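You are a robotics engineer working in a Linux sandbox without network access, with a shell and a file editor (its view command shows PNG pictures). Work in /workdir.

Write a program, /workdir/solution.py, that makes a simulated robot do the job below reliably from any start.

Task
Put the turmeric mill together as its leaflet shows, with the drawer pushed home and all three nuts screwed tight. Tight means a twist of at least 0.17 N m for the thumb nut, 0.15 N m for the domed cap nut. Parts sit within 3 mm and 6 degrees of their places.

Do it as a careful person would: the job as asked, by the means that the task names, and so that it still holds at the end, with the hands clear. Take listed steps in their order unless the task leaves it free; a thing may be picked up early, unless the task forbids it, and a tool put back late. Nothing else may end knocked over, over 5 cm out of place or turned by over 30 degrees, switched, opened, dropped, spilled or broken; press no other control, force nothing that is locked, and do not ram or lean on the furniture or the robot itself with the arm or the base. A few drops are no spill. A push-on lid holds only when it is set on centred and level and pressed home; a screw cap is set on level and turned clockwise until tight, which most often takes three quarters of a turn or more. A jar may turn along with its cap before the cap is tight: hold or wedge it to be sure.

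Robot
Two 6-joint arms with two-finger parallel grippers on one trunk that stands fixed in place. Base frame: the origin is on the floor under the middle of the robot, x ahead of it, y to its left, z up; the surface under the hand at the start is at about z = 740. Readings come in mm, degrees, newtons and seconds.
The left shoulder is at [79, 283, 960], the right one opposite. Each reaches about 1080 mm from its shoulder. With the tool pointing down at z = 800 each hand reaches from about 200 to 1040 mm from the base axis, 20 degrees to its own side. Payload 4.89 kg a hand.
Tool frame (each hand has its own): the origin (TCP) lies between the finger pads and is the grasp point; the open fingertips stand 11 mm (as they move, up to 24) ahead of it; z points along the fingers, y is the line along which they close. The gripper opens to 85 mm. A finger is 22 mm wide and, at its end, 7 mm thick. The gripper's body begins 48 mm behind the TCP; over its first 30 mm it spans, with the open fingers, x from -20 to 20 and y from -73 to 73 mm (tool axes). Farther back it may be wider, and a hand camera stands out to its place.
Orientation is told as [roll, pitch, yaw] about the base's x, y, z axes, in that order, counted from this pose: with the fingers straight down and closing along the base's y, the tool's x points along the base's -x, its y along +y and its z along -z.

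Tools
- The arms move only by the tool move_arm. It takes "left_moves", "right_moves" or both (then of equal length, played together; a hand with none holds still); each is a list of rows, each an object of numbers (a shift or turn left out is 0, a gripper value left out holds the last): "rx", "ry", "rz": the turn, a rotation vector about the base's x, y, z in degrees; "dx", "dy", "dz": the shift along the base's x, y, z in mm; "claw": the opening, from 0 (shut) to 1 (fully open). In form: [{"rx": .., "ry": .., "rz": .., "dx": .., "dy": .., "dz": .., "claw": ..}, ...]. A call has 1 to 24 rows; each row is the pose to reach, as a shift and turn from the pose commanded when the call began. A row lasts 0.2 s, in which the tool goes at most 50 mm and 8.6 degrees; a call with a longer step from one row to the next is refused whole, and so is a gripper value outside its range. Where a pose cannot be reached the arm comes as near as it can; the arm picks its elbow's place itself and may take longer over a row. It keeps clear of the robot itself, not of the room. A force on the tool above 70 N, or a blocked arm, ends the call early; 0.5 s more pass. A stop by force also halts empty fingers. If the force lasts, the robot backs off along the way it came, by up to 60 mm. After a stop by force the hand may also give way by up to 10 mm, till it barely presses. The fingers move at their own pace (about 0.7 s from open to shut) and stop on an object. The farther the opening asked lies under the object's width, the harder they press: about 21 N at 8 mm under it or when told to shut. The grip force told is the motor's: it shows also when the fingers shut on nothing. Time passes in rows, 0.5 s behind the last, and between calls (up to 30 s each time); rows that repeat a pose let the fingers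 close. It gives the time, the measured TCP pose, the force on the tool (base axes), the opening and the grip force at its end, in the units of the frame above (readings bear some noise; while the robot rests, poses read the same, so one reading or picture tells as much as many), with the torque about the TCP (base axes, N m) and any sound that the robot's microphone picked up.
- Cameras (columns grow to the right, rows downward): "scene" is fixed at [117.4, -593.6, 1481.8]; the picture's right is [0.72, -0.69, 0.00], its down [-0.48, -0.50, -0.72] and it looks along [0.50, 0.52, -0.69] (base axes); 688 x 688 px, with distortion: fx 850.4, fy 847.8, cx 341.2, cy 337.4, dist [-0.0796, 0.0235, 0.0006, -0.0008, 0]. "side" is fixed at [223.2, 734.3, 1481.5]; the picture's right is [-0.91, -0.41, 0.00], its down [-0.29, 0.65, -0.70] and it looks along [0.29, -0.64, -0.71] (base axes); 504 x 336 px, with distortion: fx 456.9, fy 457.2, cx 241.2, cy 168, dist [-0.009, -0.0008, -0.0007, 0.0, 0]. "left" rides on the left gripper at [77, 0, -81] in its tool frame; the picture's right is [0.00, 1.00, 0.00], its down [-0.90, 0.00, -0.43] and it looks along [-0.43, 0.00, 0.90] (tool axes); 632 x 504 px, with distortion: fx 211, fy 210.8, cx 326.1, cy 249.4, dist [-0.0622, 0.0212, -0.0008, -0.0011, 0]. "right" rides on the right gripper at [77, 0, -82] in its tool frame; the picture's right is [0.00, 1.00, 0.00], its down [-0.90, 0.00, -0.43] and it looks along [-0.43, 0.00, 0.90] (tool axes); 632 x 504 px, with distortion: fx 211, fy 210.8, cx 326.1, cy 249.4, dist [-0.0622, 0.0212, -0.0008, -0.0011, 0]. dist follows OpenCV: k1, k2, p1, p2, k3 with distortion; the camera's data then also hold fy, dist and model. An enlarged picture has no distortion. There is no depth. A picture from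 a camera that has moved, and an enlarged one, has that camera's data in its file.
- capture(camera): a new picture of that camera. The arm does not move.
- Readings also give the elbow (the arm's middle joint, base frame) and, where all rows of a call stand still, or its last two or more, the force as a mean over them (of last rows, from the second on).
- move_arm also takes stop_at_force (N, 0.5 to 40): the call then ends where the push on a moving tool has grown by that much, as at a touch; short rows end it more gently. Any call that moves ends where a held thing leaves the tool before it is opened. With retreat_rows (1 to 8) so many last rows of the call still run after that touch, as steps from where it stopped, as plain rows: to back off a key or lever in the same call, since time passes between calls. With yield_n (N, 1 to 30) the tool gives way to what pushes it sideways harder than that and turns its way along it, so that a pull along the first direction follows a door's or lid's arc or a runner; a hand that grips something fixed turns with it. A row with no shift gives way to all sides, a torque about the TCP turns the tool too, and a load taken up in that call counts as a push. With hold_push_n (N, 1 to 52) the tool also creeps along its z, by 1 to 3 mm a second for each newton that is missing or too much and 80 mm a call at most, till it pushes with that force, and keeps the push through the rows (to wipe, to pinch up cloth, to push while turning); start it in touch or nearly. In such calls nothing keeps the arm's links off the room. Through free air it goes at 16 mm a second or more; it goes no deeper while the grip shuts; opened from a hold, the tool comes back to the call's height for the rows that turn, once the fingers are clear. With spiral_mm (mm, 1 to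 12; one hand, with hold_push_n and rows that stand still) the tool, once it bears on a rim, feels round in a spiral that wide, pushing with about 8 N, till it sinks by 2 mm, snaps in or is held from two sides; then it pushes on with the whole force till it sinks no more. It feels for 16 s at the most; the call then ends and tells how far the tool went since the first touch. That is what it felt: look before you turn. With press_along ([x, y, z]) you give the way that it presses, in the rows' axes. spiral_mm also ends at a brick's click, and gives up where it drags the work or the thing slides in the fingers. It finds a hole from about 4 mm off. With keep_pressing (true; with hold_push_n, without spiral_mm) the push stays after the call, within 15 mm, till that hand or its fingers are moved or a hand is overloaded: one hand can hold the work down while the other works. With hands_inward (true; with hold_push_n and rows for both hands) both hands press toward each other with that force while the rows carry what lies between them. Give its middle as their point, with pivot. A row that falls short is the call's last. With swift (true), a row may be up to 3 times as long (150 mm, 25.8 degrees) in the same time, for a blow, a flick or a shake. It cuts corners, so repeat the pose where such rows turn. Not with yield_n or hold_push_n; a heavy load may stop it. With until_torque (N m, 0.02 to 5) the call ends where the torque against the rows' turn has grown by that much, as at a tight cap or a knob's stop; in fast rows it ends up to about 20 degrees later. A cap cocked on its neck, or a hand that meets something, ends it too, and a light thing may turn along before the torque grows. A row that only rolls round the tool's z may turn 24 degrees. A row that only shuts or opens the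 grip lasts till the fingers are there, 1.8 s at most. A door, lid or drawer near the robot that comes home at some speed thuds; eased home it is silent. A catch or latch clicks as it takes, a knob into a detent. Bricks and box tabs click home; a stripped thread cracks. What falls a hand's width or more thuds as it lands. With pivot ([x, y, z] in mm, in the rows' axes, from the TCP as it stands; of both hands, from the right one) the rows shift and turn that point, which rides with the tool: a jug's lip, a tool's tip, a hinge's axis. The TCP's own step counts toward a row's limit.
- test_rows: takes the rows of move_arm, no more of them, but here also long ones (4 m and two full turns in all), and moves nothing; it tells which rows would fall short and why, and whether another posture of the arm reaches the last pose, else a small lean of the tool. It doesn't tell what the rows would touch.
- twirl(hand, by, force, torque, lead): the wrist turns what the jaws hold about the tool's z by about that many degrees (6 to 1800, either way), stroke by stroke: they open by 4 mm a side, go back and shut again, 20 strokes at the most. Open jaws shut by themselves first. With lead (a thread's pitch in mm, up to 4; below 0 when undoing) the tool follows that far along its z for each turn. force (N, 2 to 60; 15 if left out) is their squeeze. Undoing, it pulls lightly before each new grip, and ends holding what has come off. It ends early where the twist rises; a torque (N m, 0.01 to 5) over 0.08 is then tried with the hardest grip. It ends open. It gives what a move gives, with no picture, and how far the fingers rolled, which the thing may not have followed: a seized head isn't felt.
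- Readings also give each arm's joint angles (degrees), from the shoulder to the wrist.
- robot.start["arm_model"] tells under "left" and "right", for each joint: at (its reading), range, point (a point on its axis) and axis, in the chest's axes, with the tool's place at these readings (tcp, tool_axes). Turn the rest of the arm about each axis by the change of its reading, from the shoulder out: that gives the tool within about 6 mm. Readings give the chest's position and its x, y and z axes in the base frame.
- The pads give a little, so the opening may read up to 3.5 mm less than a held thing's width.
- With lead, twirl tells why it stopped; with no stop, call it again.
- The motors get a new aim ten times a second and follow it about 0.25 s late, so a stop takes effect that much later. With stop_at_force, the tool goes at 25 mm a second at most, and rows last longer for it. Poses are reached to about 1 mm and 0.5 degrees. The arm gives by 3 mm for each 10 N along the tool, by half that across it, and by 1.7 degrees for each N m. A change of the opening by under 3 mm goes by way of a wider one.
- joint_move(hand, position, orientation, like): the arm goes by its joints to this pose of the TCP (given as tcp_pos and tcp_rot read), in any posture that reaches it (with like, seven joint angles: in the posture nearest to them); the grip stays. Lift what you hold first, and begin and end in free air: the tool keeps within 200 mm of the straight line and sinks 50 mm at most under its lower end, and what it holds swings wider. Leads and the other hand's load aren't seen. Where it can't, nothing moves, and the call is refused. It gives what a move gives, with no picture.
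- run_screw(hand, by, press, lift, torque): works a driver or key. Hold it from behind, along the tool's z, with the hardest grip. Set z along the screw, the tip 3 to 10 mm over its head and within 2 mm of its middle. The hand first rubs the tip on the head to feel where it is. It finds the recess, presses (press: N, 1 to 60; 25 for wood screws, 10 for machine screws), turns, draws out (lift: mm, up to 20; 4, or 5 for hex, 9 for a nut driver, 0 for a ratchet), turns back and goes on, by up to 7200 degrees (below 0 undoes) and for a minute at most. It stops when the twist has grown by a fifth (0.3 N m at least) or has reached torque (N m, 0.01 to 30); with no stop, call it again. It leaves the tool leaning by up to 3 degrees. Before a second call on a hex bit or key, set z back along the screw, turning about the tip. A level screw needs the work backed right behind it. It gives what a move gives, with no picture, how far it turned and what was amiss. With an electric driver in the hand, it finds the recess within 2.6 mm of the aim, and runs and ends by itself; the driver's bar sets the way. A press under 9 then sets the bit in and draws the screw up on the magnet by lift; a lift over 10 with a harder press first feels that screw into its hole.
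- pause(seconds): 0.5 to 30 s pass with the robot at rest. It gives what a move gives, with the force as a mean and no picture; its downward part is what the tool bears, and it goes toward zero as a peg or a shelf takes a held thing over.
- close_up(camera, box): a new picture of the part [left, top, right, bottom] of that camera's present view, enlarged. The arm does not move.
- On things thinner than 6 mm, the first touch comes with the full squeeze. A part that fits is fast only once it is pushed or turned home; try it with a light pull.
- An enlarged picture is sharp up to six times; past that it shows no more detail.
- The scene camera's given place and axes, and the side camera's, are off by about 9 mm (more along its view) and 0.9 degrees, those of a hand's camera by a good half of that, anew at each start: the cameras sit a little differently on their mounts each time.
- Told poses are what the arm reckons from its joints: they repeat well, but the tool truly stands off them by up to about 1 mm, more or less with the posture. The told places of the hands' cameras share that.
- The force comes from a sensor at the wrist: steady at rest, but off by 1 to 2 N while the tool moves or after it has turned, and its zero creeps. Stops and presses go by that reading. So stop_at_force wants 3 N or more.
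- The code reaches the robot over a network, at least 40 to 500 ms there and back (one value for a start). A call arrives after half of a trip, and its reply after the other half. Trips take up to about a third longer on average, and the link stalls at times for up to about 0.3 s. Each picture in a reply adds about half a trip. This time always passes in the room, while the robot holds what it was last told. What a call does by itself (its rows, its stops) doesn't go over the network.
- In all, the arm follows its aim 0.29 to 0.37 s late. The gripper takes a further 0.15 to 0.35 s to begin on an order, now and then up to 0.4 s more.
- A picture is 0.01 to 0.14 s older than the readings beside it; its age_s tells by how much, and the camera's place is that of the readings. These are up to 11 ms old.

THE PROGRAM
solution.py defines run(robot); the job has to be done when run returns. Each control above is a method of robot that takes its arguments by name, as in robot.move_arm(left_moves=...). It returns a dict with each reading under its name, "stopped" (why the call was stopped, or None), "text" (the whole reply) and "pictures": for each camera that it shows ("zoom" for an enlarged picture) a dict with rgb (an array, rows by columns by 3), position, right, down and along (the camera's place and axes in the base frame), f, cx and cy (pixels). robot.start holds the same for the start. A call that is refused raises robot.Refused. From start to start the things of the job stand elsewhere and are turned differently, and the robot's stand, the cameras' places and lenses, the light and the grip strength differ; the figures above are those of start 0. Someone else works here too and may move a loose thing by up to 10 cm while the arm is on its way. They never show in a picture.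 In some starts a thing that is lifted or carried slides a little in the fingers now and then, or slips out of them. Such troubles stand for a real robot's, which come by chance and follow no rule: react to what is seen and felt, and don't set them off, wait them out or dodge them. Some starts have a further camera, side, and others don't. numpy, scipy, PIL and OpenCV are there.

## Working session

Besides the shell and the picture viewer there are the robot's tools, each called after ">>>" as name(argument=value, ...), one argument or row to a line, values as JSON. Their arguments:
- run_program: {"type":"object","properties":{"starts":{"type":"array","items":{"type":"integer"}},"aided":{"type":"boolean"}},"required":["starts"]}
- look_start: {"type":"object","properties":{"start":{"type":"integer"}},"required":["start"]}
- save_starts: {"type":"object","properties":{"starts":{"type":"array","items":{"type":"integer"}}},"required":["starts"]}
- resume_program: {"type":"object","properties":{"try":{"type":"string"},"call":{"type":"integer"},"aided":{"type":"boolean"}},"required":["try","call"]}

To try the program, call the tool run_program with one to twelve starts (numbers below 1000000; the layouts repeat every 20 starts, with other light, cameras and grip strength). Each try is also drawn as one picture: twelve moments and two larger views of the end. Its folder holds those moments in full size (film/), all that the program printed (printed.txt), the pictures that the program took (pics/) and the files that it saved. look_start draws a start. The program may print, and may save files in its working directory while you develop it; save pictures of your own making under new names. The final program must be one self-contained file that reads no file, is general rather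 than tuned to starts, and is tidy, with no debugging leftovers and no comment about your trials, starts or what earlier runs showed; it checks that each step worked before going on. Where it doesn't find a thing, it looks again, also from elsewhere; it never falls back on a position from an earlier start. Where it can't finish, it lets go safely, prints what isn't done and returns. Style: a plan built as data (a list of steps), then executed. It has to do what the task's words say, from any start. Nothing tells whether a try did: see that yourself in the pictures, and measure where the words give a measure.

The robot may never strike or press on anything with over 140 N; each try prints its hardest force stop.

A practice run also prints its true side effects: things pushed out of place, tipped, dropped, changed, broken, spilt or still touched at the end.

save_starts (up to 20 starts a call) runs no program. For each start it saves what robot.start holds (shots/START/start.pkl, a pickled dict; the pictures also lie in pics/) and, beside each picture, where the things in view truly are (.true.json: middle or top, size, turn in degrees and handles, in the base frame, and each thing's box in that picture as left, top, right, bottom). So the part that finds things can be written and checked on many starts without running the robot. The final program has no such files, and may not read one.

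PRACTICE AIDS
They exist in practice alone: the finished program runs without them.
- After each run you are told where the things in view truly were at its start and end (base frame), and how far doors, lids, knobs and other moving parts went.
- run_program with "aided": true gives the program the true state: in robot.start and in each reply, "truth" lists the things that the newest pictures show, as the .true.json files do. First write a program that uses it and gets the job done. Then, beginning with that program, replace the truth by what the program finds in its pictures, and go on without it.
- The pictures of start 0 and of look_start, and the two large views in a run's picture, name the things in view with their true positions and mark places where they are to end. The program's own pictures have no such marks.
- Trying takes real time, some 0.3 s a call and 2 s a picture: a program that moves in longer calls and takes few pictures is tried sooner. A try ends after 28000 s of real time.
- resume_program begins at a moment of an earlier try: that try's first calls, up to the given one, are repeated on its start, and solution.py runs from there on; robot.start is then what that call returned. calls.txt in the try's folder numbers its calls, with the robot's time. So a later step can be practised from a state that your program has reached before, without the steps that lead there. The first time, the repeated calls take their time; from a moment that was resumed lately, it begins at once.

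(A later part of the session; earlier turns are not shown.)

```bash
cd /workdir; cat my/vis0.py; cat my/cal2.py; cat my/geo.py; cat my/lay.py; cat my/mont.py; cat solution.py | tail -60
```

```text
import numpy as np, cv2, pickle
from scipy.spatial.transform import Rotation as Rot
from scipy.optimize import least_squares
R0=np.diag([-1.,1,-1])
a=np.radians(25.5)
A0=np.array([[0,-np.cos(a),-np.sin(a)],[1,0,0],[0,-np.sin(a),np.cos(a)]])
C0=np.array([77,0,-81.])
class View:
    def __init__(s,e,mode=1):
        s.name,z,p,r=e[:4]; s.z=z
        s.rgb=z['rgb']; s.f=z['f']; s.c=np.array([z['cx'],z['cy']]); s.hand=s.name.split('_')[0]
        s.img=cv2.GaussianBlur(np.sqrt(s.rgb.astype(np.float32)/255),(0,0),0.8)
        A=np.c_[z['right'],z['down'],z['along']]; A=Rot.from_matrix(A).as_matrix()
        s.R=A@A0.T if mode else Rot.from_euler('xyz',r,degrees=True).as_matrix()@R0
        s.p=np.array(p) if mode<2 else z['position']-s.R@C0
    def cam(s,m):
        return s.p+s.R@(C0+m[:3]), s.R@A0@Rot.from_rotvec(m[3:6],degrees=True).as_matrix()
    def proj(s,P,m):
        c,A=s.cam(m); q=(P-c)@A; return q[...,:2]/q[...,2:]*s.f+s.c
    def ray(s,uv,m):
        c,A=s.cam(m); d=A@np.r_[(np.array(uv,float)-s.c)/s.f,1]; return c,d
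    def plane(s,uv,z,m):
        c,d=s.ray(uv,m); return c+d*(z-c[2])/d[2]
    def edges(s,P,T,m,rad):
        uv=s.proj(P,m); t=s.proj(P+T*0.1,m)-uv; t/=np.linalg.norm(t,axis=1)[:,None]; n=np.c_[-t[:,1],t[:,0]]
        k=np.arange(-rad,rad+.1,.5); pr=0
        for o in (-2,-1,0,1,2):
            g=(uv[:,None]+n[:,None]*k[None,:,None]+t[:,None]*o).astype(np.float32)
            pr=pr+cv2.remap(s.img,g[...,0],g[...,1],cv2.INTER_CUBIC,borderMode=cv2.BORDER_REPLICATE)/5
        d=np.linalg.norm(pr[:,2:]-pr[:,:-2],axis=2); i=d[:,1:-1].argmax(1)+1; r=np.arange(len(d))
        l,c,h=d[r,i-1],d[r,i],d[r,i+1]; off=k[i+1]+0.5*np.clip(0.5*(l-h)/np.minimum(l-2*c+h,-1e-9),-1,1)
        H,W=s.img.shape[:2]
        ok=(uv[:,0]>rad)&(uv[:,0]<W-rad)&(uv[:,1]>rad)&(uv[:,1]<H-rad)&(c>0.02)
        return uv+n*off[:,None],n,ok
def seg(a,b,n):
    a,b=np.array(a,float),np.array(b,float); t=(np.arange(n)+.5)/n
    return a+(b-a)*t[:,None],np.tile((b-a)/np.linalg.norm(b-a),(n,1))
def circ(r,z,n,c=(0,0)):
    t=np.arange(n)*2*np.pi/n
    return np.c_[c[0]+r*np.cos(t),c[1]+r*np.sin(t),np.full(n,z)],np.c_[-np.sin(t),np.cos(t),0*t]
def cat(L): return np.vstack([l[0] for l in L]),np.vstack([l[1] for l in L])
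def Rz(d): return Rot.from_euler('z',d,degrees=True).as_matrix()
from vis0 import *
np.set_printoptions(suppress=True,linewidth=200)
log=pickle.load(open('/workdir/runs/004_start0/log.pkl','rb'))
cal=pickle.load(open('cal0.pkl','rb'))
def box(x,g):
    h=g[0]; c=[(-h,-h,0),(h,-h,0),(h,h,0),(-h,h,0)]
    P,T=cat([seg(c[i],c[(i+1)%4],30) for i in range(4)]+[circ(g[1],0,40)])
    R=Rz(x[9]); return P@R.T+x[6:9],T@R.T
def fing(g):
    w,zt,xb,xf=g[2:6]; L=[]
    for s in (1,-1):
        L+=[seg((-5,s*w,zt),(5,s*w,zt),12),seg((-xf,s*w,zt-25),(-xf,s*w,zt-7),12),seg((xb,s*(w+1),zt-2),(xb,s*(w+5.5),zt-2),8)]
    return cat(L)
def run(sel,fix=None,hands=('right','left')):
    V={h:[View(e,1) for e in log if e[0].startswith(h+'_z') and int(e[0].split('_z')[1]) in sel] for h in hands}
    F={}
    for h in hands:
        v=View([e for e in log if e[0]==h+'_f1'][0]); v.R=np.eye(3); v.p=np.zeros(3); F[h]=v
    x=np.r_[cal['right',1][:10],cal['left',1][:10],72,24.6,42.65,11,9.8,11]
    if fix is not None: x[20:]=fix
    for rad in (5,3,3):
        E={}
        for k,h in enumerate(hands):
            m=x[10*k:10*k+10]; E[h]=[v.edges(*box(m,x[20:]),m,rad) for v in V[h]]+[F[h].edges(*fing(x[20:]),m,rad)]
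        def res(x,each=False):
            r=[]
            for k,h in enumerate(hands):
                m=x[10*k:10*k+10]
                for v,e in zip(V[h]+[F[h]],E[h]):
                    P=fing(x[20:])[0] if v is F[h] else box(m,x[20:])[0]
                    r.append((((v.proj(P,m)-e[0])*e[1]).sum(1))[e[2]])
            r.append((x[20:]-fix)*1000 if fix is not None else np.array([(x[22]-42.65)*100,(x[25]-11)*100]))
            return r if each else np.concatenate(r)
        x=least_squares(res,x,loss='cauchy',f_scale=max(rad/8,.4)).x
    print(sel);print(x[:10].round(2));print(x[10:20].round(2));print(x[20:].round(2),[round(float(np.median(np.abs(r))),2) for r in res(x,True)])
    return x
x=run(range(15))
pickle.dump({'right':x[:6],'left':x[10:16]},open('mount0.pkl','wb'))
for sel in ([3,5,7],[4,5,6],[0,2,8],[1,0,9],[5,0,6],[5],[0]): run(sel,x[20:])
from vis0 import *
np.set_printoptions(suppress=True,linewidth=200,precision=2)
log=pickle.load(open('/workdir/runs/003_start0/log.pkl','rb')); M=pickle.load(open('mount0.pkl','rb'))
V={}
for e in log:
    v=View(e); v.m=M['left' if e[0].split('_')[0] in('lid','burr','drawer','collar','shaft') else 'right']; V[e[0]]=v
def px(u,v,col=0,row=0,k=1): return (631-(u*k-632*col),503-(v*k-504*row))
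def onplane(n,uv,p,nrm):
    c,d=V[n].ray(uv,V[n].m); nrm=np.array(nrm,float); return c+d*((np.array(p)-c)@nrm)/(d@nrm)
def tri(*obs):
    A=0;b=0
    for n,uv in obs:
        c,d=V[n].ray(uv,V[n].m); d/=np.linalg.norm(d); Q=np.eye(3)-np.outer(d,d); A=A+Q; b=b+Q@c
    return np.linalg.solve(A,b)
if __name__=='__main__':
    B=np.array([569,-18,740.]); Rb=Rz(-96.8); loc=lambda p:Rb.T@(p-B)
    fr=lambda u,v,y:loc(onplane('box_front',px(u,v,1),B+Rb@[0,y,0],Rb[:,1]))
    print('top plate',fr(681,306,-72),fr(1210,297,-72),fr(689,353,-72),fr(1202,347,-72))
    print('label',fr(816,313,-72),fr(1073,344,-72))
    print('base',fr(705,487,-75),fr(1192,479,-75),fr(704,502,-75))
    for zb in (10,12,14):
        print('wall foot',zb,[loc(onplane('box_front',px(u,v,1),[0,0,740+zb],[0,0,1])) for u,v in((753,446),(845,446),(858,436),(1038,434),(1050,443),(1139,442))])
    print('stud',loc(tri(('box_front',px(746,221,1)),('box_top',px(142,376)))),loc(tri(('box_front',px(1072,74,1)),('box_top',px(450,106)))))
    print('pin',loc(tri(('box_front',px(944,191,1)),('box_top',px(313,227)))))
    print('recess floor', [loc(onplane('box_front',px(944,180,1),B+Rb@[0,24.6,0],Rb[:,1]))])
    # drawer
    T=lambda a,b:tri(('drawer_top',px(*a,1,1)),('drawer_side',px(*b,2,1)))
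    D=np.array([603,161,740.]);Rd=Rz(-9); ld=lambda p:Rd.T@(p-D)
    for n,a,b in (('back far',(762,623),(1350,710)),('back near',(704,849),(1390,836)),('panel far in',(1072,636),(1627,619)),('panel far out',(1102,638),(1646,616)),('panel near in',(1056,964),(1752,740)),('panel near out',(1088,967),(1772,733)),('side near/panel',(1047,908),(1724,757))):
        print(n,ld(T(a,b)))
    print('knob',[ld(onplane('drawer_top',px(u,v,1,1),[0,0,761.5],[0,0,1])) for u,v in((1099,762),(1097,815),(1140,757),(1138,824),(1155,768),(1154,815))])
    print('foot',[ld(onplane('drawer_side',px(u,v,2,1),[0,0,z],[0,0,1])) for u,v,z in((1397,948,740),(1397,948,743),(1734,871,740),(1758,866,740))])
    # shaft profile
    for n,pts,col in (('shaft_up',[(920,100),(893,122),(955,120),(890,245),(880,268),(968,268),(863,335),(986,335)],1),('shaft_side',[(306,34),(284,124),(328,124),(286,375),(327,375),(258,440),(356,440),(260,466),(355,466)],0)):
        S=tri(('shaft_top',px(296,775,0,1)),('shaft_up',px(920,101,1))); c,_=V[n].cam(V[n].m); nr=np.r_[(S-c)[:2],0]
        print(n,S,[(round(float(np.linalg.norm((p-S)[:2])),1),round(float(p[2]-740),1)) for p in [onplane(n,px(u,v,col),S,nr) for u,v in pts]])
    def fitc(names,c,circs,label):
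        x=np.r_[c,np.ravel(circs)].astype(float)
        def mod(x): return cat([circ(r,z+740,48,x[:2]) for r,z in x[2:].reshape(-1,2)])
        for rad in (8,4,3):
            E=[V[n].edges(*mod(x),V[n].m,rad) for n in names]
            f=lambda x:np.concatenate([(((V[n].proj(mod(x)[0],V[n].m)-e[0])*e[1]).sum(1))[e[2]] for n,e in zip(names,E)])
            x=least_squares(f,x,loss='cauchy',f_scale=max(rad/8,.4)).x
        print(label,x,np.median(np.abs(f(x))).round(2))
        for n in names:
            im=V[n].rgb[:,:,::-1].copy()
            for u in V[n].proj(mod(x)[0],V[n].m): cv2.circle(im,tuple(np.round(u).astype(int)),1,(0,255,0),-1)
            ims.append(im)
    ims=[]
    fitc(['hop_top','hop_side'],(541.5,-196.5),[(40.5,52),(36,52)],'hopper')
    fitc(['lid_top','lid_side'],(547,312),[(41,9.5),(13,26),(6.5,26)],'lid')
    fitc(['burr_top','burr_side'],(437,213),[(22.5,30),(19.5,30)],'burr')
    fitc(['collar_top','collar_side'],(708,204),[(20,12.5),(6.5,12)],'collar')
    fitc(['nut_top','nut_side'],(415.5,-140.5),[(11,16),(3.2,16)],'nut')
    h=tri(('crank_top',px(1075,663,1,1)),('crank_side',px(1694,686,2,1))); k=tri(('crank_top',px(783,803,1,1)),('crank_side',px(1437,706,2,1)));print('crank',h,k,np.linalg.norm((h-k)[:2]))
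    fitc(['crank_top','crank_side'],h[:2],[(12,h[2]-740)],'hub')
    e1=tri(('hop_top',px(1723,98,2)),('hop_side',px(479,712,0,1))); e2=tri(('hop_top',px(1399,383,2)),('hop_side',px(62,932,0,1))); print('ears',e1,e2,np.linalg.norm(e1-e2))
    from mont import mont; mont(ims,'a.jpg',4,w=474,h=378,rot=True)
import pickle, json, numpy as np, cv2
def truth(s):
    th={}
    for c in ['scene','right','left','side']:
        for t in json.load(open(f'/workdir/shots/{s}/pics/000_{c}.true.json'))['things']:
            th[(t['name'],tuple(t['centre']))]=t
    return list(th.values())
if __name__=='__main__':
    ims=[]
    k=0.4
    for s in range(20):
        im=np.full((330,480,3),255,np.uint8)
        P=lambda x,y:(int((600-y)*k),int((1050-x)*k))
        for t in truth(s):
            if 'size' not in t: continue
            a=np.radians(t['yaw']);u=np.array([np.cos(a),np.sin(a)]);v=np.array([-u[1],u[0]]);c=np.array(t['centre'][:2]);w,h=t['size'][0]/2,t['size'][1]/2
            pts=np.array([P(*(c+u*i*w+v*j*h)) for i,j in [(1,1),(1,-1),(-1,-1),(-1,1)]])
            cv2.polylines(im,[pts],True,(0,0,0))
            if t['name'] in('mill box','mill drawer'): cv2.line(im,P(*c),P(*(c-v*h*1.3)),(0,0,255),2)
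            if t['name'] in('mill hopper',): cv2.line(im,P(*(c+(u+v)*w)),P(*(c-(u+v)*w)),(0,160,255),2)
            cv2.putText(im,t['name'].split()[-1][:4],P(*c),0,0.35,(255,0,0))
        cv2.line(im,P(300,600),P(300,-600),(200,200,200));cv2.line(im,P(250,0),P(1000,0),(200,200,200))
        cv2.putText(im,str(s),(5,25),0,0.9,(0,0,255),2); cv2.rectangle(im,(0,0),(479,329),(0,0,0))
        ims.append(im)
    cv2.imwrite('my/layouts.png',np.vstack([np.hstack(ims[i:i+4]) for i in range(0,20,4)]))
import cv2,numpy as np,sys
def mont(files,out,cols=3,w=632,h=504,rot=False):
    L=[]
    for f in files:
        im=cv2.imread(f) if isinstance(f,str) else f
        if rot: im=im[::-1,::-1]
        k=min(w/im.shape[1],h/im.shape[0]); im=cv2.resize(im,None,fx=k,fy=k,interpolation=cv2.INTER_AREA if k<1 else cv2.INTER_CUBIC)
        c=np.zeros((h,w,3),np.uint8); c[:im.shape[0],:im.shape[1]]=im[:h,:w]
        if isinstance(f,str): cv2.putText(c,f.split('/')[-1][:-4],(4,16),0,0.5,(255,0,0),1)
        L.append(c)
    while len(L)%cols: L.append(np.zeros_like(L[0]))
    cv2.imwrite(out,np.vstack([np.hstack(L[i:i+cols]) for i in range(0,len(L),cols)]),[cv2.IMWRITE_JPEG_QUALITY,92])
if __name__=='__main__':
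    a=sys.argv[1:]; rot='-r' in a; a=[x for x in a if x!='-r']
    w=632
    if a[0].startswith('-w'): w=int(a[0][2:]); a=a[1:]
    mont(a[2:],a[0],int(a[1]),w=w,h=int(w*504/632),rot=rot)
        if 'left_tcp_pos' in r: s.r=r
        for t in r.get('truth',[]): s.truth[t['name']]=t
        return r
    def say(s,h,tag):
        r=s.r; extra=[l for l in r['text'].split('\n') if not l.startswith(('left_','right_','clock','chest','left j','right j'))]
        print(s.n,tag,h[0],r['clock'],r[h+'_tcp_pos'],r[h+'_tcp_rot'],'F',r[h+'_contact_force'],'T',r[h+'_ft_torque'],'w',r[h+'_width'],r[h+'_gripper_force'],'STOP' if r['stopped'] else '',[e.split('; the commanded')[0] for e in extra] or '')
    def call(s,h,tag,name,**kw):
        s.n+=1; r=s.upd(getattr(s.robot,name)(**kw)); s.say(h,tag); return r
    def pos(s,h): return np.array(s.r[h+'_tcp_pos'])
    def yaw(s,h):
        az=s.r[h+'_joint angles'][0]*(1 if h=='right' else -1); y=s.r[h+'_tcp_rot'][2]
        return az+(y-az+180)%360-180
    def sync(s,h): s.cmd[h]=[s.pos(h),Rot.from_euler('xyz',s.r[h+'_tcp_rot'],degrees=True)]
    def go(s,h,p,yaw=None,pitch=None,claw=None,step=45,tag='go',turn=7.5,**kw):
        p0,r0=s.cmd[h]; e=r0.as_euler('xyz',degrees=True); y0=s.yaw(h); y0+=(e[2]-y0+180)%360-180; t0=-e[1]
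        if yaw is None: yaw=y0
        if pitch is None: pitch=t0 if abs(t0)>3 else 0
        d=np.array(p)-p0
        n=int(max(1,np.ceil(np.linalg.norm(d)/step),np.ceil(np.hypot(yaw-y0,pitch-t0)/turn)))
        if n>24:
            r=s.go(h,p0+d/2,(y0+yaw)/2,(t0+pitch)/2,claw,step,tag,turn,**kw)
            return r if r['stopped'] else s.go(h,p,yaw,pitch,claw,step,tag,turn,**kw)
        rows=[]
        for i in range(1,n+1):
            f=i/n; rv=(rot(y0+(yaw-y0)*f,t0+(pitch-t0)*f)*r0.inv()).as_rotvec(degrees=True)
            rows.append(dict(zip(['dx','dy','dz','rx','ry','rz'],map(float,np.r_[d*f,rv]))))
            if claw is not None: rows[-1]['claw']=claw
        r=s.call(h,tag,'move_arm',**{h+'_moves':rows},**kw)
        if r['stopped'] or 'hold_push_n' in kw: s.sync(h)
        else:
            s.cmd[h]=[np.array(p,float),rot(yaw,pitch)]
            if not kw: s.cmd[h][0]=s.cmd[h][0]+0.25*(s.pos(h)-p)
        return r
    def fine(s,h,p,yaw,pitch=0,claw=None):
        s.go(h,p,yaw,pitch,claw)
    def rel(s,h,d,step=45,tag='rel',**kw): return s.go(h,s.cmd[h][0]+d,step=step,tag=tag,**kw)
    def twirl(s,h,**kw): r=s.call(h,'twirl'+str(kw),'twirl',hand=h,**kw); s.sync(h); return r
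    def claw(s,h,c): return s.call(h,'claw','move_arm',**{h+'_moves':[{'claw':float(c)}]})
    def up(s,h,z): p=s.pos(h); return s.rel(h,[0,0,z-p[2]],tag='up')
    def pic(s,h,name,box=(176,130,476,370)):
        s.n+=1; r=s.upd(s.robot.close_up(camera=h,box=list(box))); z=r['pictures']['zoom']
        s.log.append((h+'_'+name,z,s.r[h+'_tcp_pos'],s.r[h+'_tcp_rot'],s.r[h+'_width'])); cv2.imwrite(name+'.png',z['rgb'][:,:,::-1]); pickle.dump(s.log,open('log.pkl','wb'))
    def tr(s,*names):
        for n in names: t=s.truth.get(n,{}); print('     TRUTH',n,t.get('centre'),t.get('yaw'),t.get('tilt'),t.get('foot_top_z'),{k:v for k,v in t.items() if k not in('name','centre','yaw','tilt','foot_top_z','size')})
    def pick(s,h,xy,ztip,w,yaw,op=None,zup=960,pitch=0):
        z=740+ztip+tipz(w)*np.cos(np.radians(pitch))
        s.go(h,[*xy,zup],yaw,pitch,claw=min(1,(op or w+16)/85)); s.fine(h,np.r_[xy,z+25],yaw,pitch); s.fine(h,np.r_[xy,z],yaw,pitch); s.claw(h,0); s.up(h,zup); return z-740
BOX={'right':(np.array([569,-18,740.4]),-96.8),'left':(np.array([568.1,-17.2,739.7]),-96.65)}
def bx(h,x,y,z):
    c,a=BOX[h]; return c+x*d2(a)+y*d2(a+90)+[0,0,z]
def run(robot):
    s=P(robot); h='right'; a=BOX[h][1]; say=s.say
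    def ny(): s.n+=1; return [(t['centre'][2],t['yaw']) for t in s.upd(robot.capture(camera=h))['truth'] if t['name']=='thumb nut' and t['centre'][2]>800]
    yc=-51.8
    print(ny()); s.claw(h,0); s.say=lambda *a:None
    for k in range(1,17):
        r=s.go(h,s.cmd[h][0],yc+40-5*k); print(5*k,r['right_ft_torque'][2],r['right_width'],ny() if k%4==0 else '')
    s.claw(h,.43); print('open',s.r['right_ft_torque'][2])
    for kw in (dict(by=30,lead=1.,torque=.18),dict(by=30,lead=1.,torque=.22,force=40),dict(by=30,lead=1.,torque=.25,force=60),dict(by=30,lead=1.,torque=.3,force=60),dict(by=30,lead=1.,force=60),dict(by=30,torque=.35,force=60)):
        s.go(h,s.cmd[h][0],yc+20,turn=20); s.say=say; s.twirl(h,**kw); s.say=lambda *a:None; print(ny())
```

View /workdir/my/layouts.png

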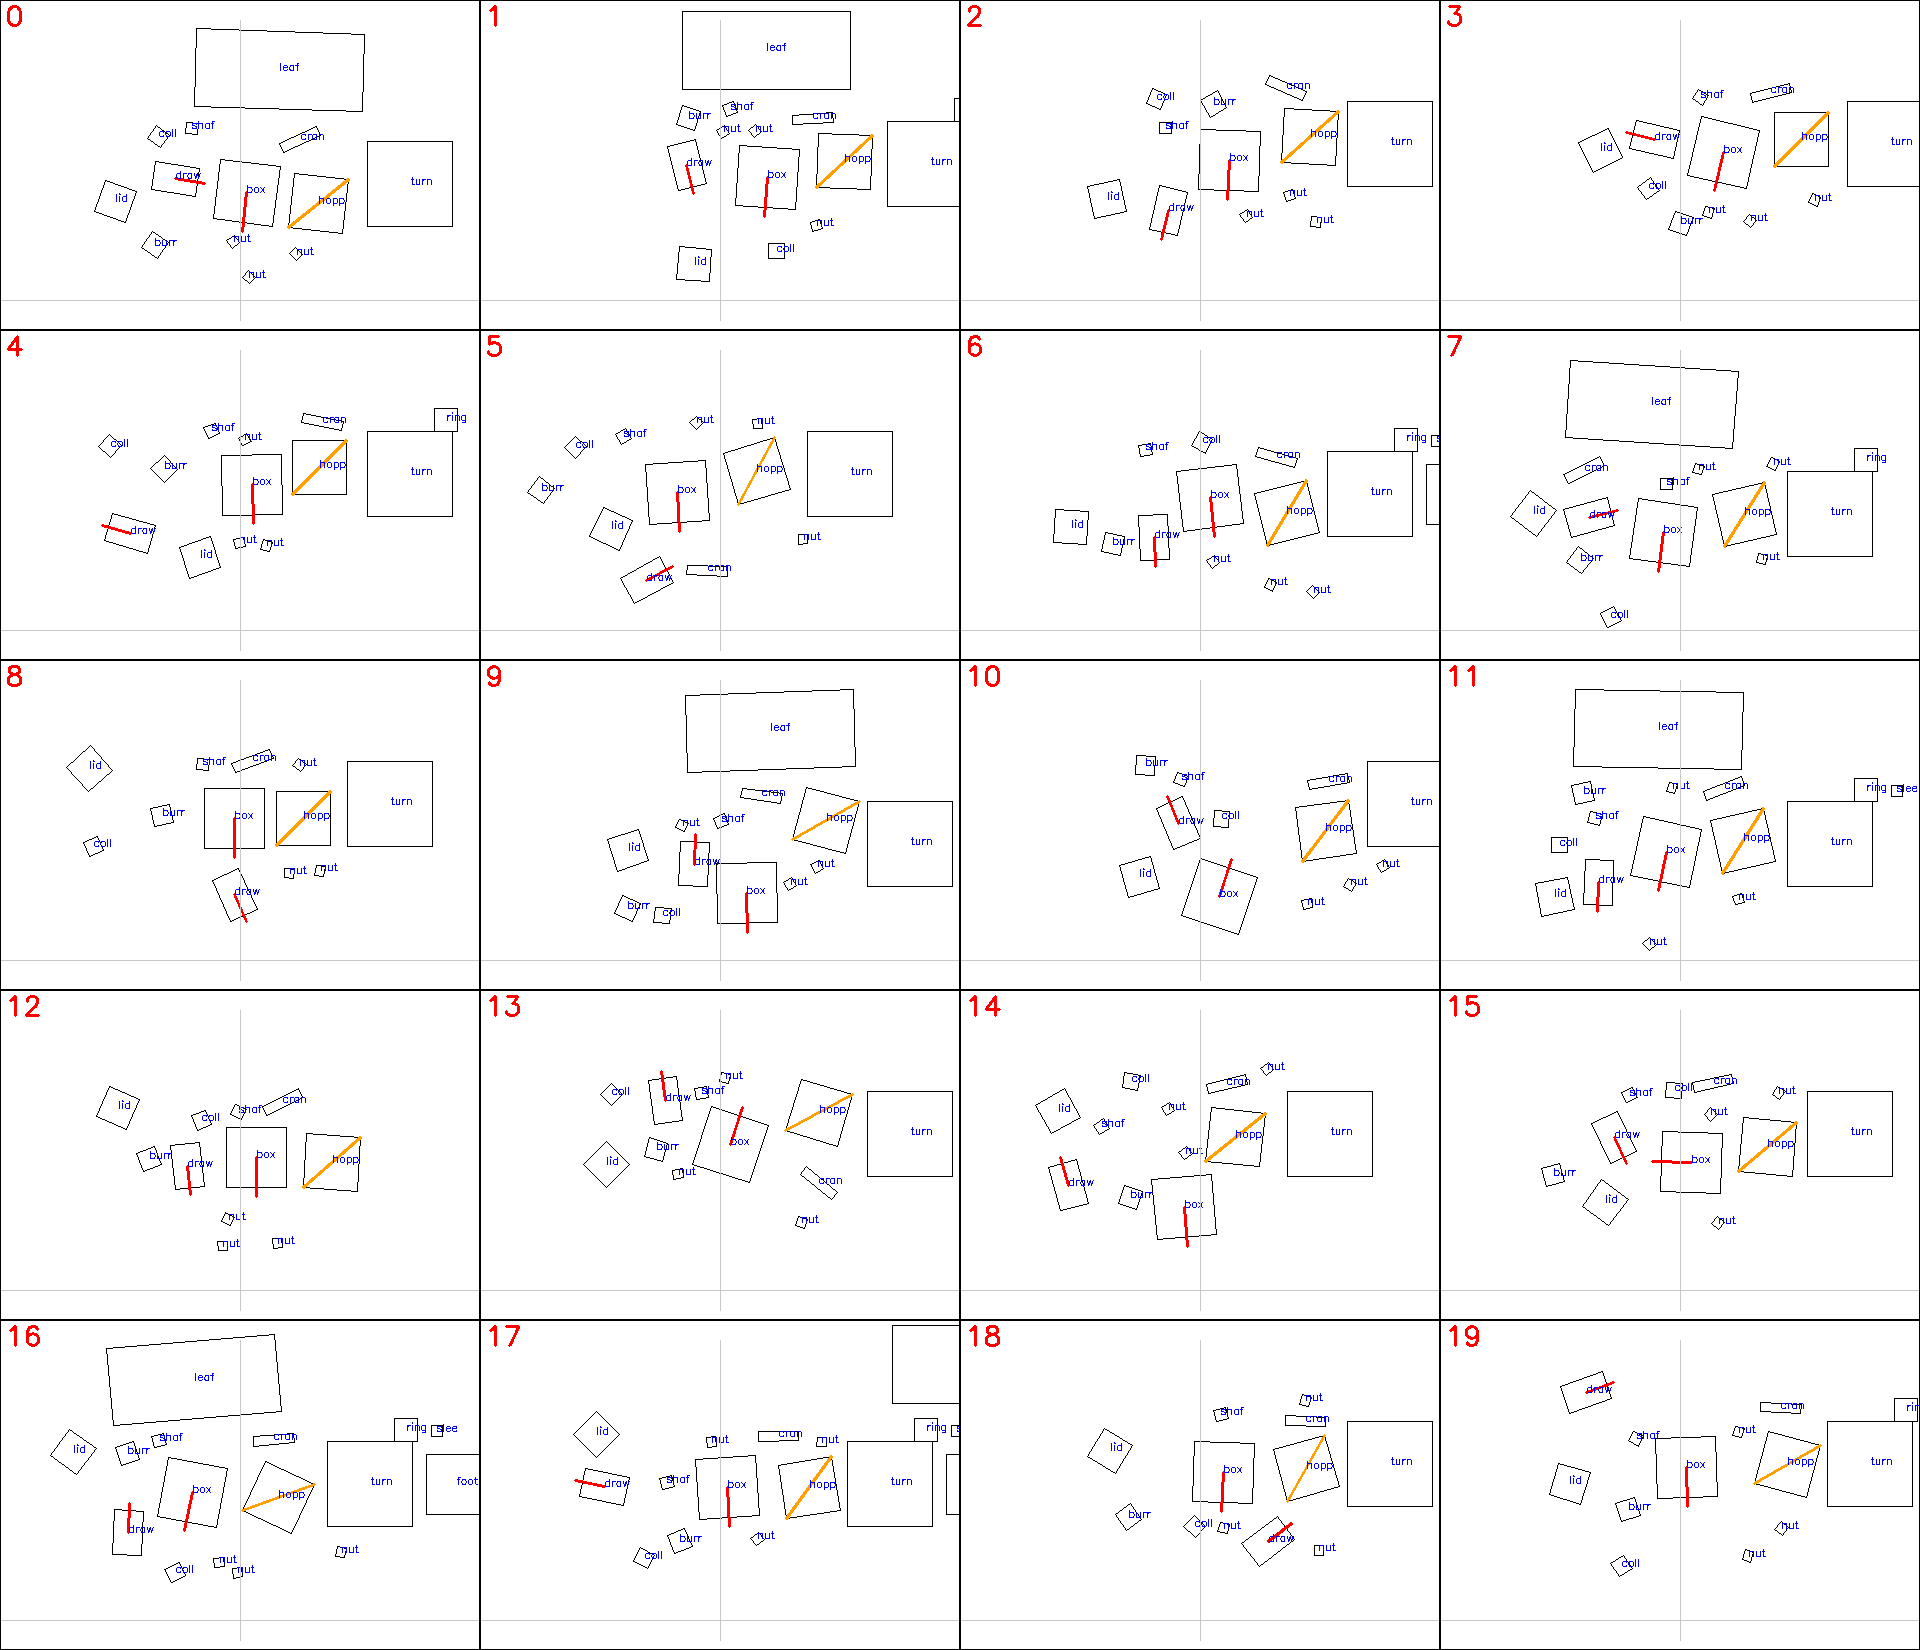

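```bash
cd /workdir; cat runs/010_start0/printed.txt | cut -c1-260; tail -30 runs/009_start0/printed.txt | cut -c1-260; ls runs/003_start0 runs/005_start0 runs/007_start0 runs/008_start0; cat my/truth.txt | head -40
```

```text
[(830.0, 50.0)]
2 claw r 491.9 [519.4, 44.0, 852.1] [0.1, -0.2, -11.9] F [0.8, 0.0, 0.2] T [0.0, 0.1, -0.02] w 23.7 20.6  
5 0.03 23.7 
10 0.02 23.7 
15 0.02 23.7 
20 0.01 23.1 [(830.0, 38.0)]
25 0.05 22.9 
30 0.08 22.9 
35 0.09 22.9 
40 0.15 22.9 [(830.0, 21.0)]
45 0.19 22.9 
50 0.23 23.1 
55 0.2 23.7 
60 0.12 23.9 [(830.0, 13.0)]
65 0.11 23.9 
70 0.07 23.9 
75 0.01 23.7 
80 -0.06 23.1 [(830.0, 12.0)]
open -0.04
25 twirl{'by': 30, 'lead': 1.0, 'torque': 0.18} r 524.2 [519.5, 44.0, 851.9] [0.0, -0.2, -62.0] F [1.6, 1.6, -1.5] T [-0.25, 0.14, -0.02] w 36.4 0.0  ['fingers rolled: 30.0', 'strokes: 1']
[(830.0, 12.0)]
28 twirl{'by': 30, 'lead': 1.0, 'torque': 0.22, 'force': 40} r 533.2 [519.4, 44.1, 852.3] [-0.1, 0.3, -62.1] F [1.0, 0.2, -1.7] T [-0.05, 0.04, -0.02] w 36.4 0.1  ['fingers rolled: 30.0', 'strokes: 1']
[(830.0, 12.0)]
31 twirl{'by': 30, 'lead': 1.0, 'torque': 0.25, 'force': 60} r 542.0 [519.5, 43.9, 852.4] [-0.1, -0.2, -61.6] F [1.0, 0.8, -1.5] T [-0.11, 0.06, -0.03] w 36.4 0.0  ['fingers rolled: 30.0', 'strokes: 1']
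[(830.0, 12.0)]
34 twirl{'by': 30, 'lead': 1.0, 'torque': 0.3, 'force': 60} r 550.7 [519.4, 43.9, 852.5] [0.0, 0.3, -61.9] F [1.6, 0.6, -1.6] T [-0.09, 0.15, -0.01] w 36.4 0.1  ['fingers rolled: 30.0', 'strokes: 1']
[(830.0, 11.0)]
37 twirl{'by': 30, 'lead': 1.0, 'force': 60} r 559.2 [519.4, 43.9, 852.5] [0.0, -0.1, -61.8] F [1.4, 1.0, -1.8] T [-0.15, 0.13, -0.05] w 36.4 0.1  ['fingers rolled: 30.0', 'strokes: 1']
[(830.0, 11.0)]
40 twirl{'by': 30, 'torque': 0.35, 'force': 60} r 567.4 [519.3, 43.8, 852.5] [0.0, -0.2, -61.7] F [1.4, 0.2, -1.5] T [-0.04, 0.12, -0.01] w 36.4 0.0  ['fingers rolled: 30.0', 'strokes: 1']
[(830.0, 11.0)]
left_contact_force: [0.1, 0.5, -0.1]
left_mean force: [-0.06, 0.47, -0.09]
left_ft_torque: [-0.04, 0.02, 0.0]
left_width: 42.4
left_gripper_force: 0.0
left_joint angles: [-20.2, -16.0, 0.0, 117.3, 101.1, 89.8, -20.1]
left_elbow: [-47.8, 373.1, 1368.1]
right_tcp_pos: [519.3, 44.3, 851.8]
right_tcp_rot: [0.0, 0.0, -93.1]
right_contact_force: [2.1, 0.5, -2.2]
right_mean force: [2.19, 0.71, -2.1]
right_ft_torque: [-0.1, 0.17, -0.02]
right_width: 36.9
right_gripper_force: 0.0
right_joint angles: [33.5, 31.4, 0.0, 94.4, 125.8, 90.0, 126.6]
right_elbow: [240.9, -291.9, 1323.1]
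chest position: [-0.2, -0.2, 960.0]
chest axes: [[1.0, 0.0, 0.0], [0.0, 1.0, 0.0], [0.0, 0.0, 1.0]]
fingers rolled: 80.0
strokes: 3
     TRUTH [([357.0, -22.0, 748.0], 46.0, 0), ([519.0, 45.0, 830.0], 7.0, 0)]
73 go r 669.0 [519.3, 44.2, 851.8] [0.0, -0.1, -12.1] F [0.1, -0.1, 0.3] T [0.02, -0.02, 0.01] w 36.9 0.1  
74 twirl{'by': 80, 'lead': 1.0, 'torque': 0.25} r 686.3 [519.3, 44.2, 851.7] [0.0, 0.0, -94.3] F [2.4, 0.6, -2.2] T [-0.13, 0.23, -0.04] w 36.9 0.0  ['fingers rolled: 80.0', 'strokes: 3']
     TRUTH [([357.0, -22.0, 748.0], 46.0, 0), ([519.0, 45.0, 830.0], 6.0, 0)]
77 go r 689.4 [519.3, 44.2, 851.7] [0.0, 0.0, -11.9] F [0.7, 0.4, -0.2] T [-0.05, 0.09, -0.01] w 36.9 0.0  
78 claw r 691.3 [519.2, 44.0, 851.8] [-0.1, 0.0, -11.9] F [-0.2, -0.8, 0.6] T [-0.04, 0.09, 0.01] w 23.9 21.2  
79 go r 694.9 [519.2, 44.0, 851.8] [-0.1, 0.0, -31.7] F [1.3, 0.0, 0.4] T [-0.01, 0.13, 0.19] w 22.9 20.7  
     TRUTH [([357.0, -22.0, 748.0], 46.0, 0), ([519.0, 44.0, 830.0], 6.0, 0)]
82 claw r 697.9 [519.2, 44.0, 851.8] [-0.1, 0.0, -31.9] F [0.7, 0.1, 0.0] T [0.0, 0.1, -0.01] w 38.5 0.1  
83 up r 699.5 [519.2, 44.0, 959.7] [0.0, 0.0, -31.9] F [0.6, 0.0, -0.7] T [0.0, 0.03, -0.02] w 38.5 0.1  
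runs/003_start0:
box_front.png
box_top.png
burr_side.png
burr_top.png
calls.txt
cap_side.png
collar_side.png
collar_top.png
crank_side.png
crank_top.png
drawer_side.png
drawer_top.png
film
film.png
hop_side.png
hop_top.png
leaf.png
leaf0.png
leaf1.png
leaf2.png
leaf3.png
lid_side.png
lid_top.png
log.pkl
nut_side.png
nut_top.png
pics
printed.txt
shaft_low.png
shaft_side.png
shaft_top.png
shaft_up.png
solution.py

runs/005_start0:
calls.txt
cap_held.png
drawer_front.png
drawer_held.png
drawer_home.png
drawer_in.png
film
film.png
log.pkl
pics
printed.txt
ring_done.png
ring_held.png
ring_in.png
ring_over.png
shaft_done.png
shaft_held.png
shaft_in.png
shaft_over.png
solution.py

runs/007_start0:
calls.txt
film
film.png
hop_above.png
hop_done.png
hop_held.png
hop_in.png
hop_over.png
log.pkl
pics
printed.txt
solution.py
tw.png

runs/008_start0:
calls.txt
film
film.png
log.pkl
n_0.png
n_2.png
n_5.png
n_held.png
n_on.png
n_over.png
pics
printed.txt
solution.py
== 0 [652.9, 367.8, 1036.8] [535.2, -167.9, 1077.2] [-0.2, -0.2, 960.0] [ 117.4 -593.6 1481.8] 850.4 (688, 688, 3) 211.0 (504, 632, 3)
    burr shaft [729.0, 121.0, 803.0] [30.0, 28.0, 126.0] -95.0 0 [740.0, 866.0]
    compress cloth [773.0, 625.0, 749.0] None None None None
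    day turntable [590.0, -425.0, 767.0] [212.0, 212.0, 54.0] -90.0 0 [740.0, 794.0]
    domed cap nut [446.0, 17.0, 750.0] [24.0, 23.0, 21.0] -54.0 0 [740.0, 761.0]
    grind collar [708.0, 204.0, 746.0] [40.0, 38.0, 13.0] -127.0 0 [740.0, 753.0]
    hopper lid [547.0, 312.0, 753.0] [82.0, 82.0, 26.0] 160.0 0 [740.0, 766.0]
    mill box [568.0, -17.0, 787.0] [150.0, 150.0, 94.0] -97.0 0 [740.0, 834.0]
    mill crank [701.0, -150.0, 758.0] [101.0, 24.0, 37.0] 114.0 0 [740.0, 777.0]
    mill drawer [603.0, 161.0, 761.0] [72.0, 112.0, 43.0] -9.0 0 [740.0, 783.0]
    mill hopper [541.0, -196.0, 766.0] [135.0, 135.0, 52.0] -96.0 0 [740.0, 792.0]
    mill leaflet [874.0, -99.0, 873.0] [420.0, 193.0, 265.0] -92.0 0 [740.0, 1005.0]
    ring burr [437.0, 213.0, 755.0] [48.0, 48.0, 30.0] 56.0 0 [740.0, 770.0]
    thumb nut [357.0, -22.0, 748.0] [24.0, 23.0, 16.0] 46.0 0 [740.0, 756.0]
    thumb nut [415.0, -140.0, 748.0] [24.0, 23.0, 16.0] 44.0 0 [740.0, 756.0]
== 1 [641.0, 85.1, 1013.5] [635.9, -449.5, 1091.6] [-0.0, 0.1, 960.0] [ 239.5 -792.  1438.1] 617.4 (688, 688, 3) 211.0 (504, 632, 3)
    bearing ring [775.0, -615.0, 746.0] [56.0, 56.0, 12.0] -90.0 0 [740.0, 752.0]
    burr shaft [777.0, -25.0, 803.0] [30.0, 28.0, 126.0] -71.0 0 [740.0, 866.0]
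    carousel foot [640.0, -740.0, 815.0] [150.0, 150.0, 150.0] -90.0 0 [740.0, 889.0]
    column sleeve [772.0, -692.0, 764.0] [28.0, 27.0, 49.0] -90.0 0 [740.0, 789.0]
    day turntable [640.0, -525.0, 767.0] [212.0, 212.0, 54.0] -90.0 0 [740.0, 794.0]
    domed cap nut [486.0, -241.0, 750.0] [24.0, 23.0, 21.0] -75.0 0 [740.0, 761.0]
    grind collar [422.0, -142.0, 746.0] [40.0, 38.0, 13.0] -90.0 0 [740.0, 753.0]
    hopper lid [389.0, 64.0, 753.0] [82.0, 82.0, 26.0] -94.0 0 [740.0, 766.0]
    mill box [606.0, -118.0, 787.0] [150.0, 150.0, 94.0] -94.0 0 [740.0, 834.0]
    mill crank [753.0, -232.0, 758.0] [101.0, 24.0, 37.0] -86.0 0 [740.0, 777.0]
    mill drawer [637.0, 83.0, 761.0] [72.0, 112.0, 43.0] -76.0 0 [740.0, 783.0]
    mill hopper [646.0, -312.0, 766.0] [135.0, 135.0, 52.0] -92.0 0 [740.0, 792.0]
    mill leaflet [924.0, -115.0, 873.0] [420.0, 193.0, 265.0] -90.0 0 [740.0, 1005.0]
    ring burr [755.0, 79.0, 755.0] [48.0, 48.0, 30.0] -18.0 0 [740.0, 770.0]
    thumb nut [721.0, -8.0, 748.0] [24.0, 23.0, 16.0] -147.0 0 [740.0, 756.0]
    thumb nut [722.0, -88.0, 748.0] [24.0, 23.0, 16.0] -50.0 0 [740.0, 756.0]
== 2 [543.1, 138.7, 1075.5] [574.1, -407.8, 1098.4] [-0.1, 0.1, 960.2] [ 855.8  381.1 1582.7] 644.8 (688, 688, 3) 211.0 (504, 632, 3)
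    burr shaft [730.0, 87.0, 803.0] [30.0, 28.0, 126.0] -88.0 0 [740.0, 866.0]
    day turntable [690.0, -475.0, 767.0] [212.0, 212.0, 54.0] -90.0 0 [740.0, 794.0]
    domed cap nut [510.0, -116.0, 750.0] [24.0, 23.0, 21.0] -145.0 0 [740.0, 761.0]
    grind collar [802.0, 108.0, 746.0] [40.0, 38.0, 13.0] -23.0 0 [740.0, 753.0]
    hopper lid [552.0, 232.0, 753.0] [82.0, 82.0, 26.0] -168.0 0 [740.0, 766.0]
    mill box [649.0, -73.0, 787.0] [150.0, 150.0, 94.0] -92.0 0 [740.0, 834.0]
    mill crank [830.0, -215.0, 758.0] [101.0, 24.0, 37.0] -113.0 0 [740.0, 777.0]
```

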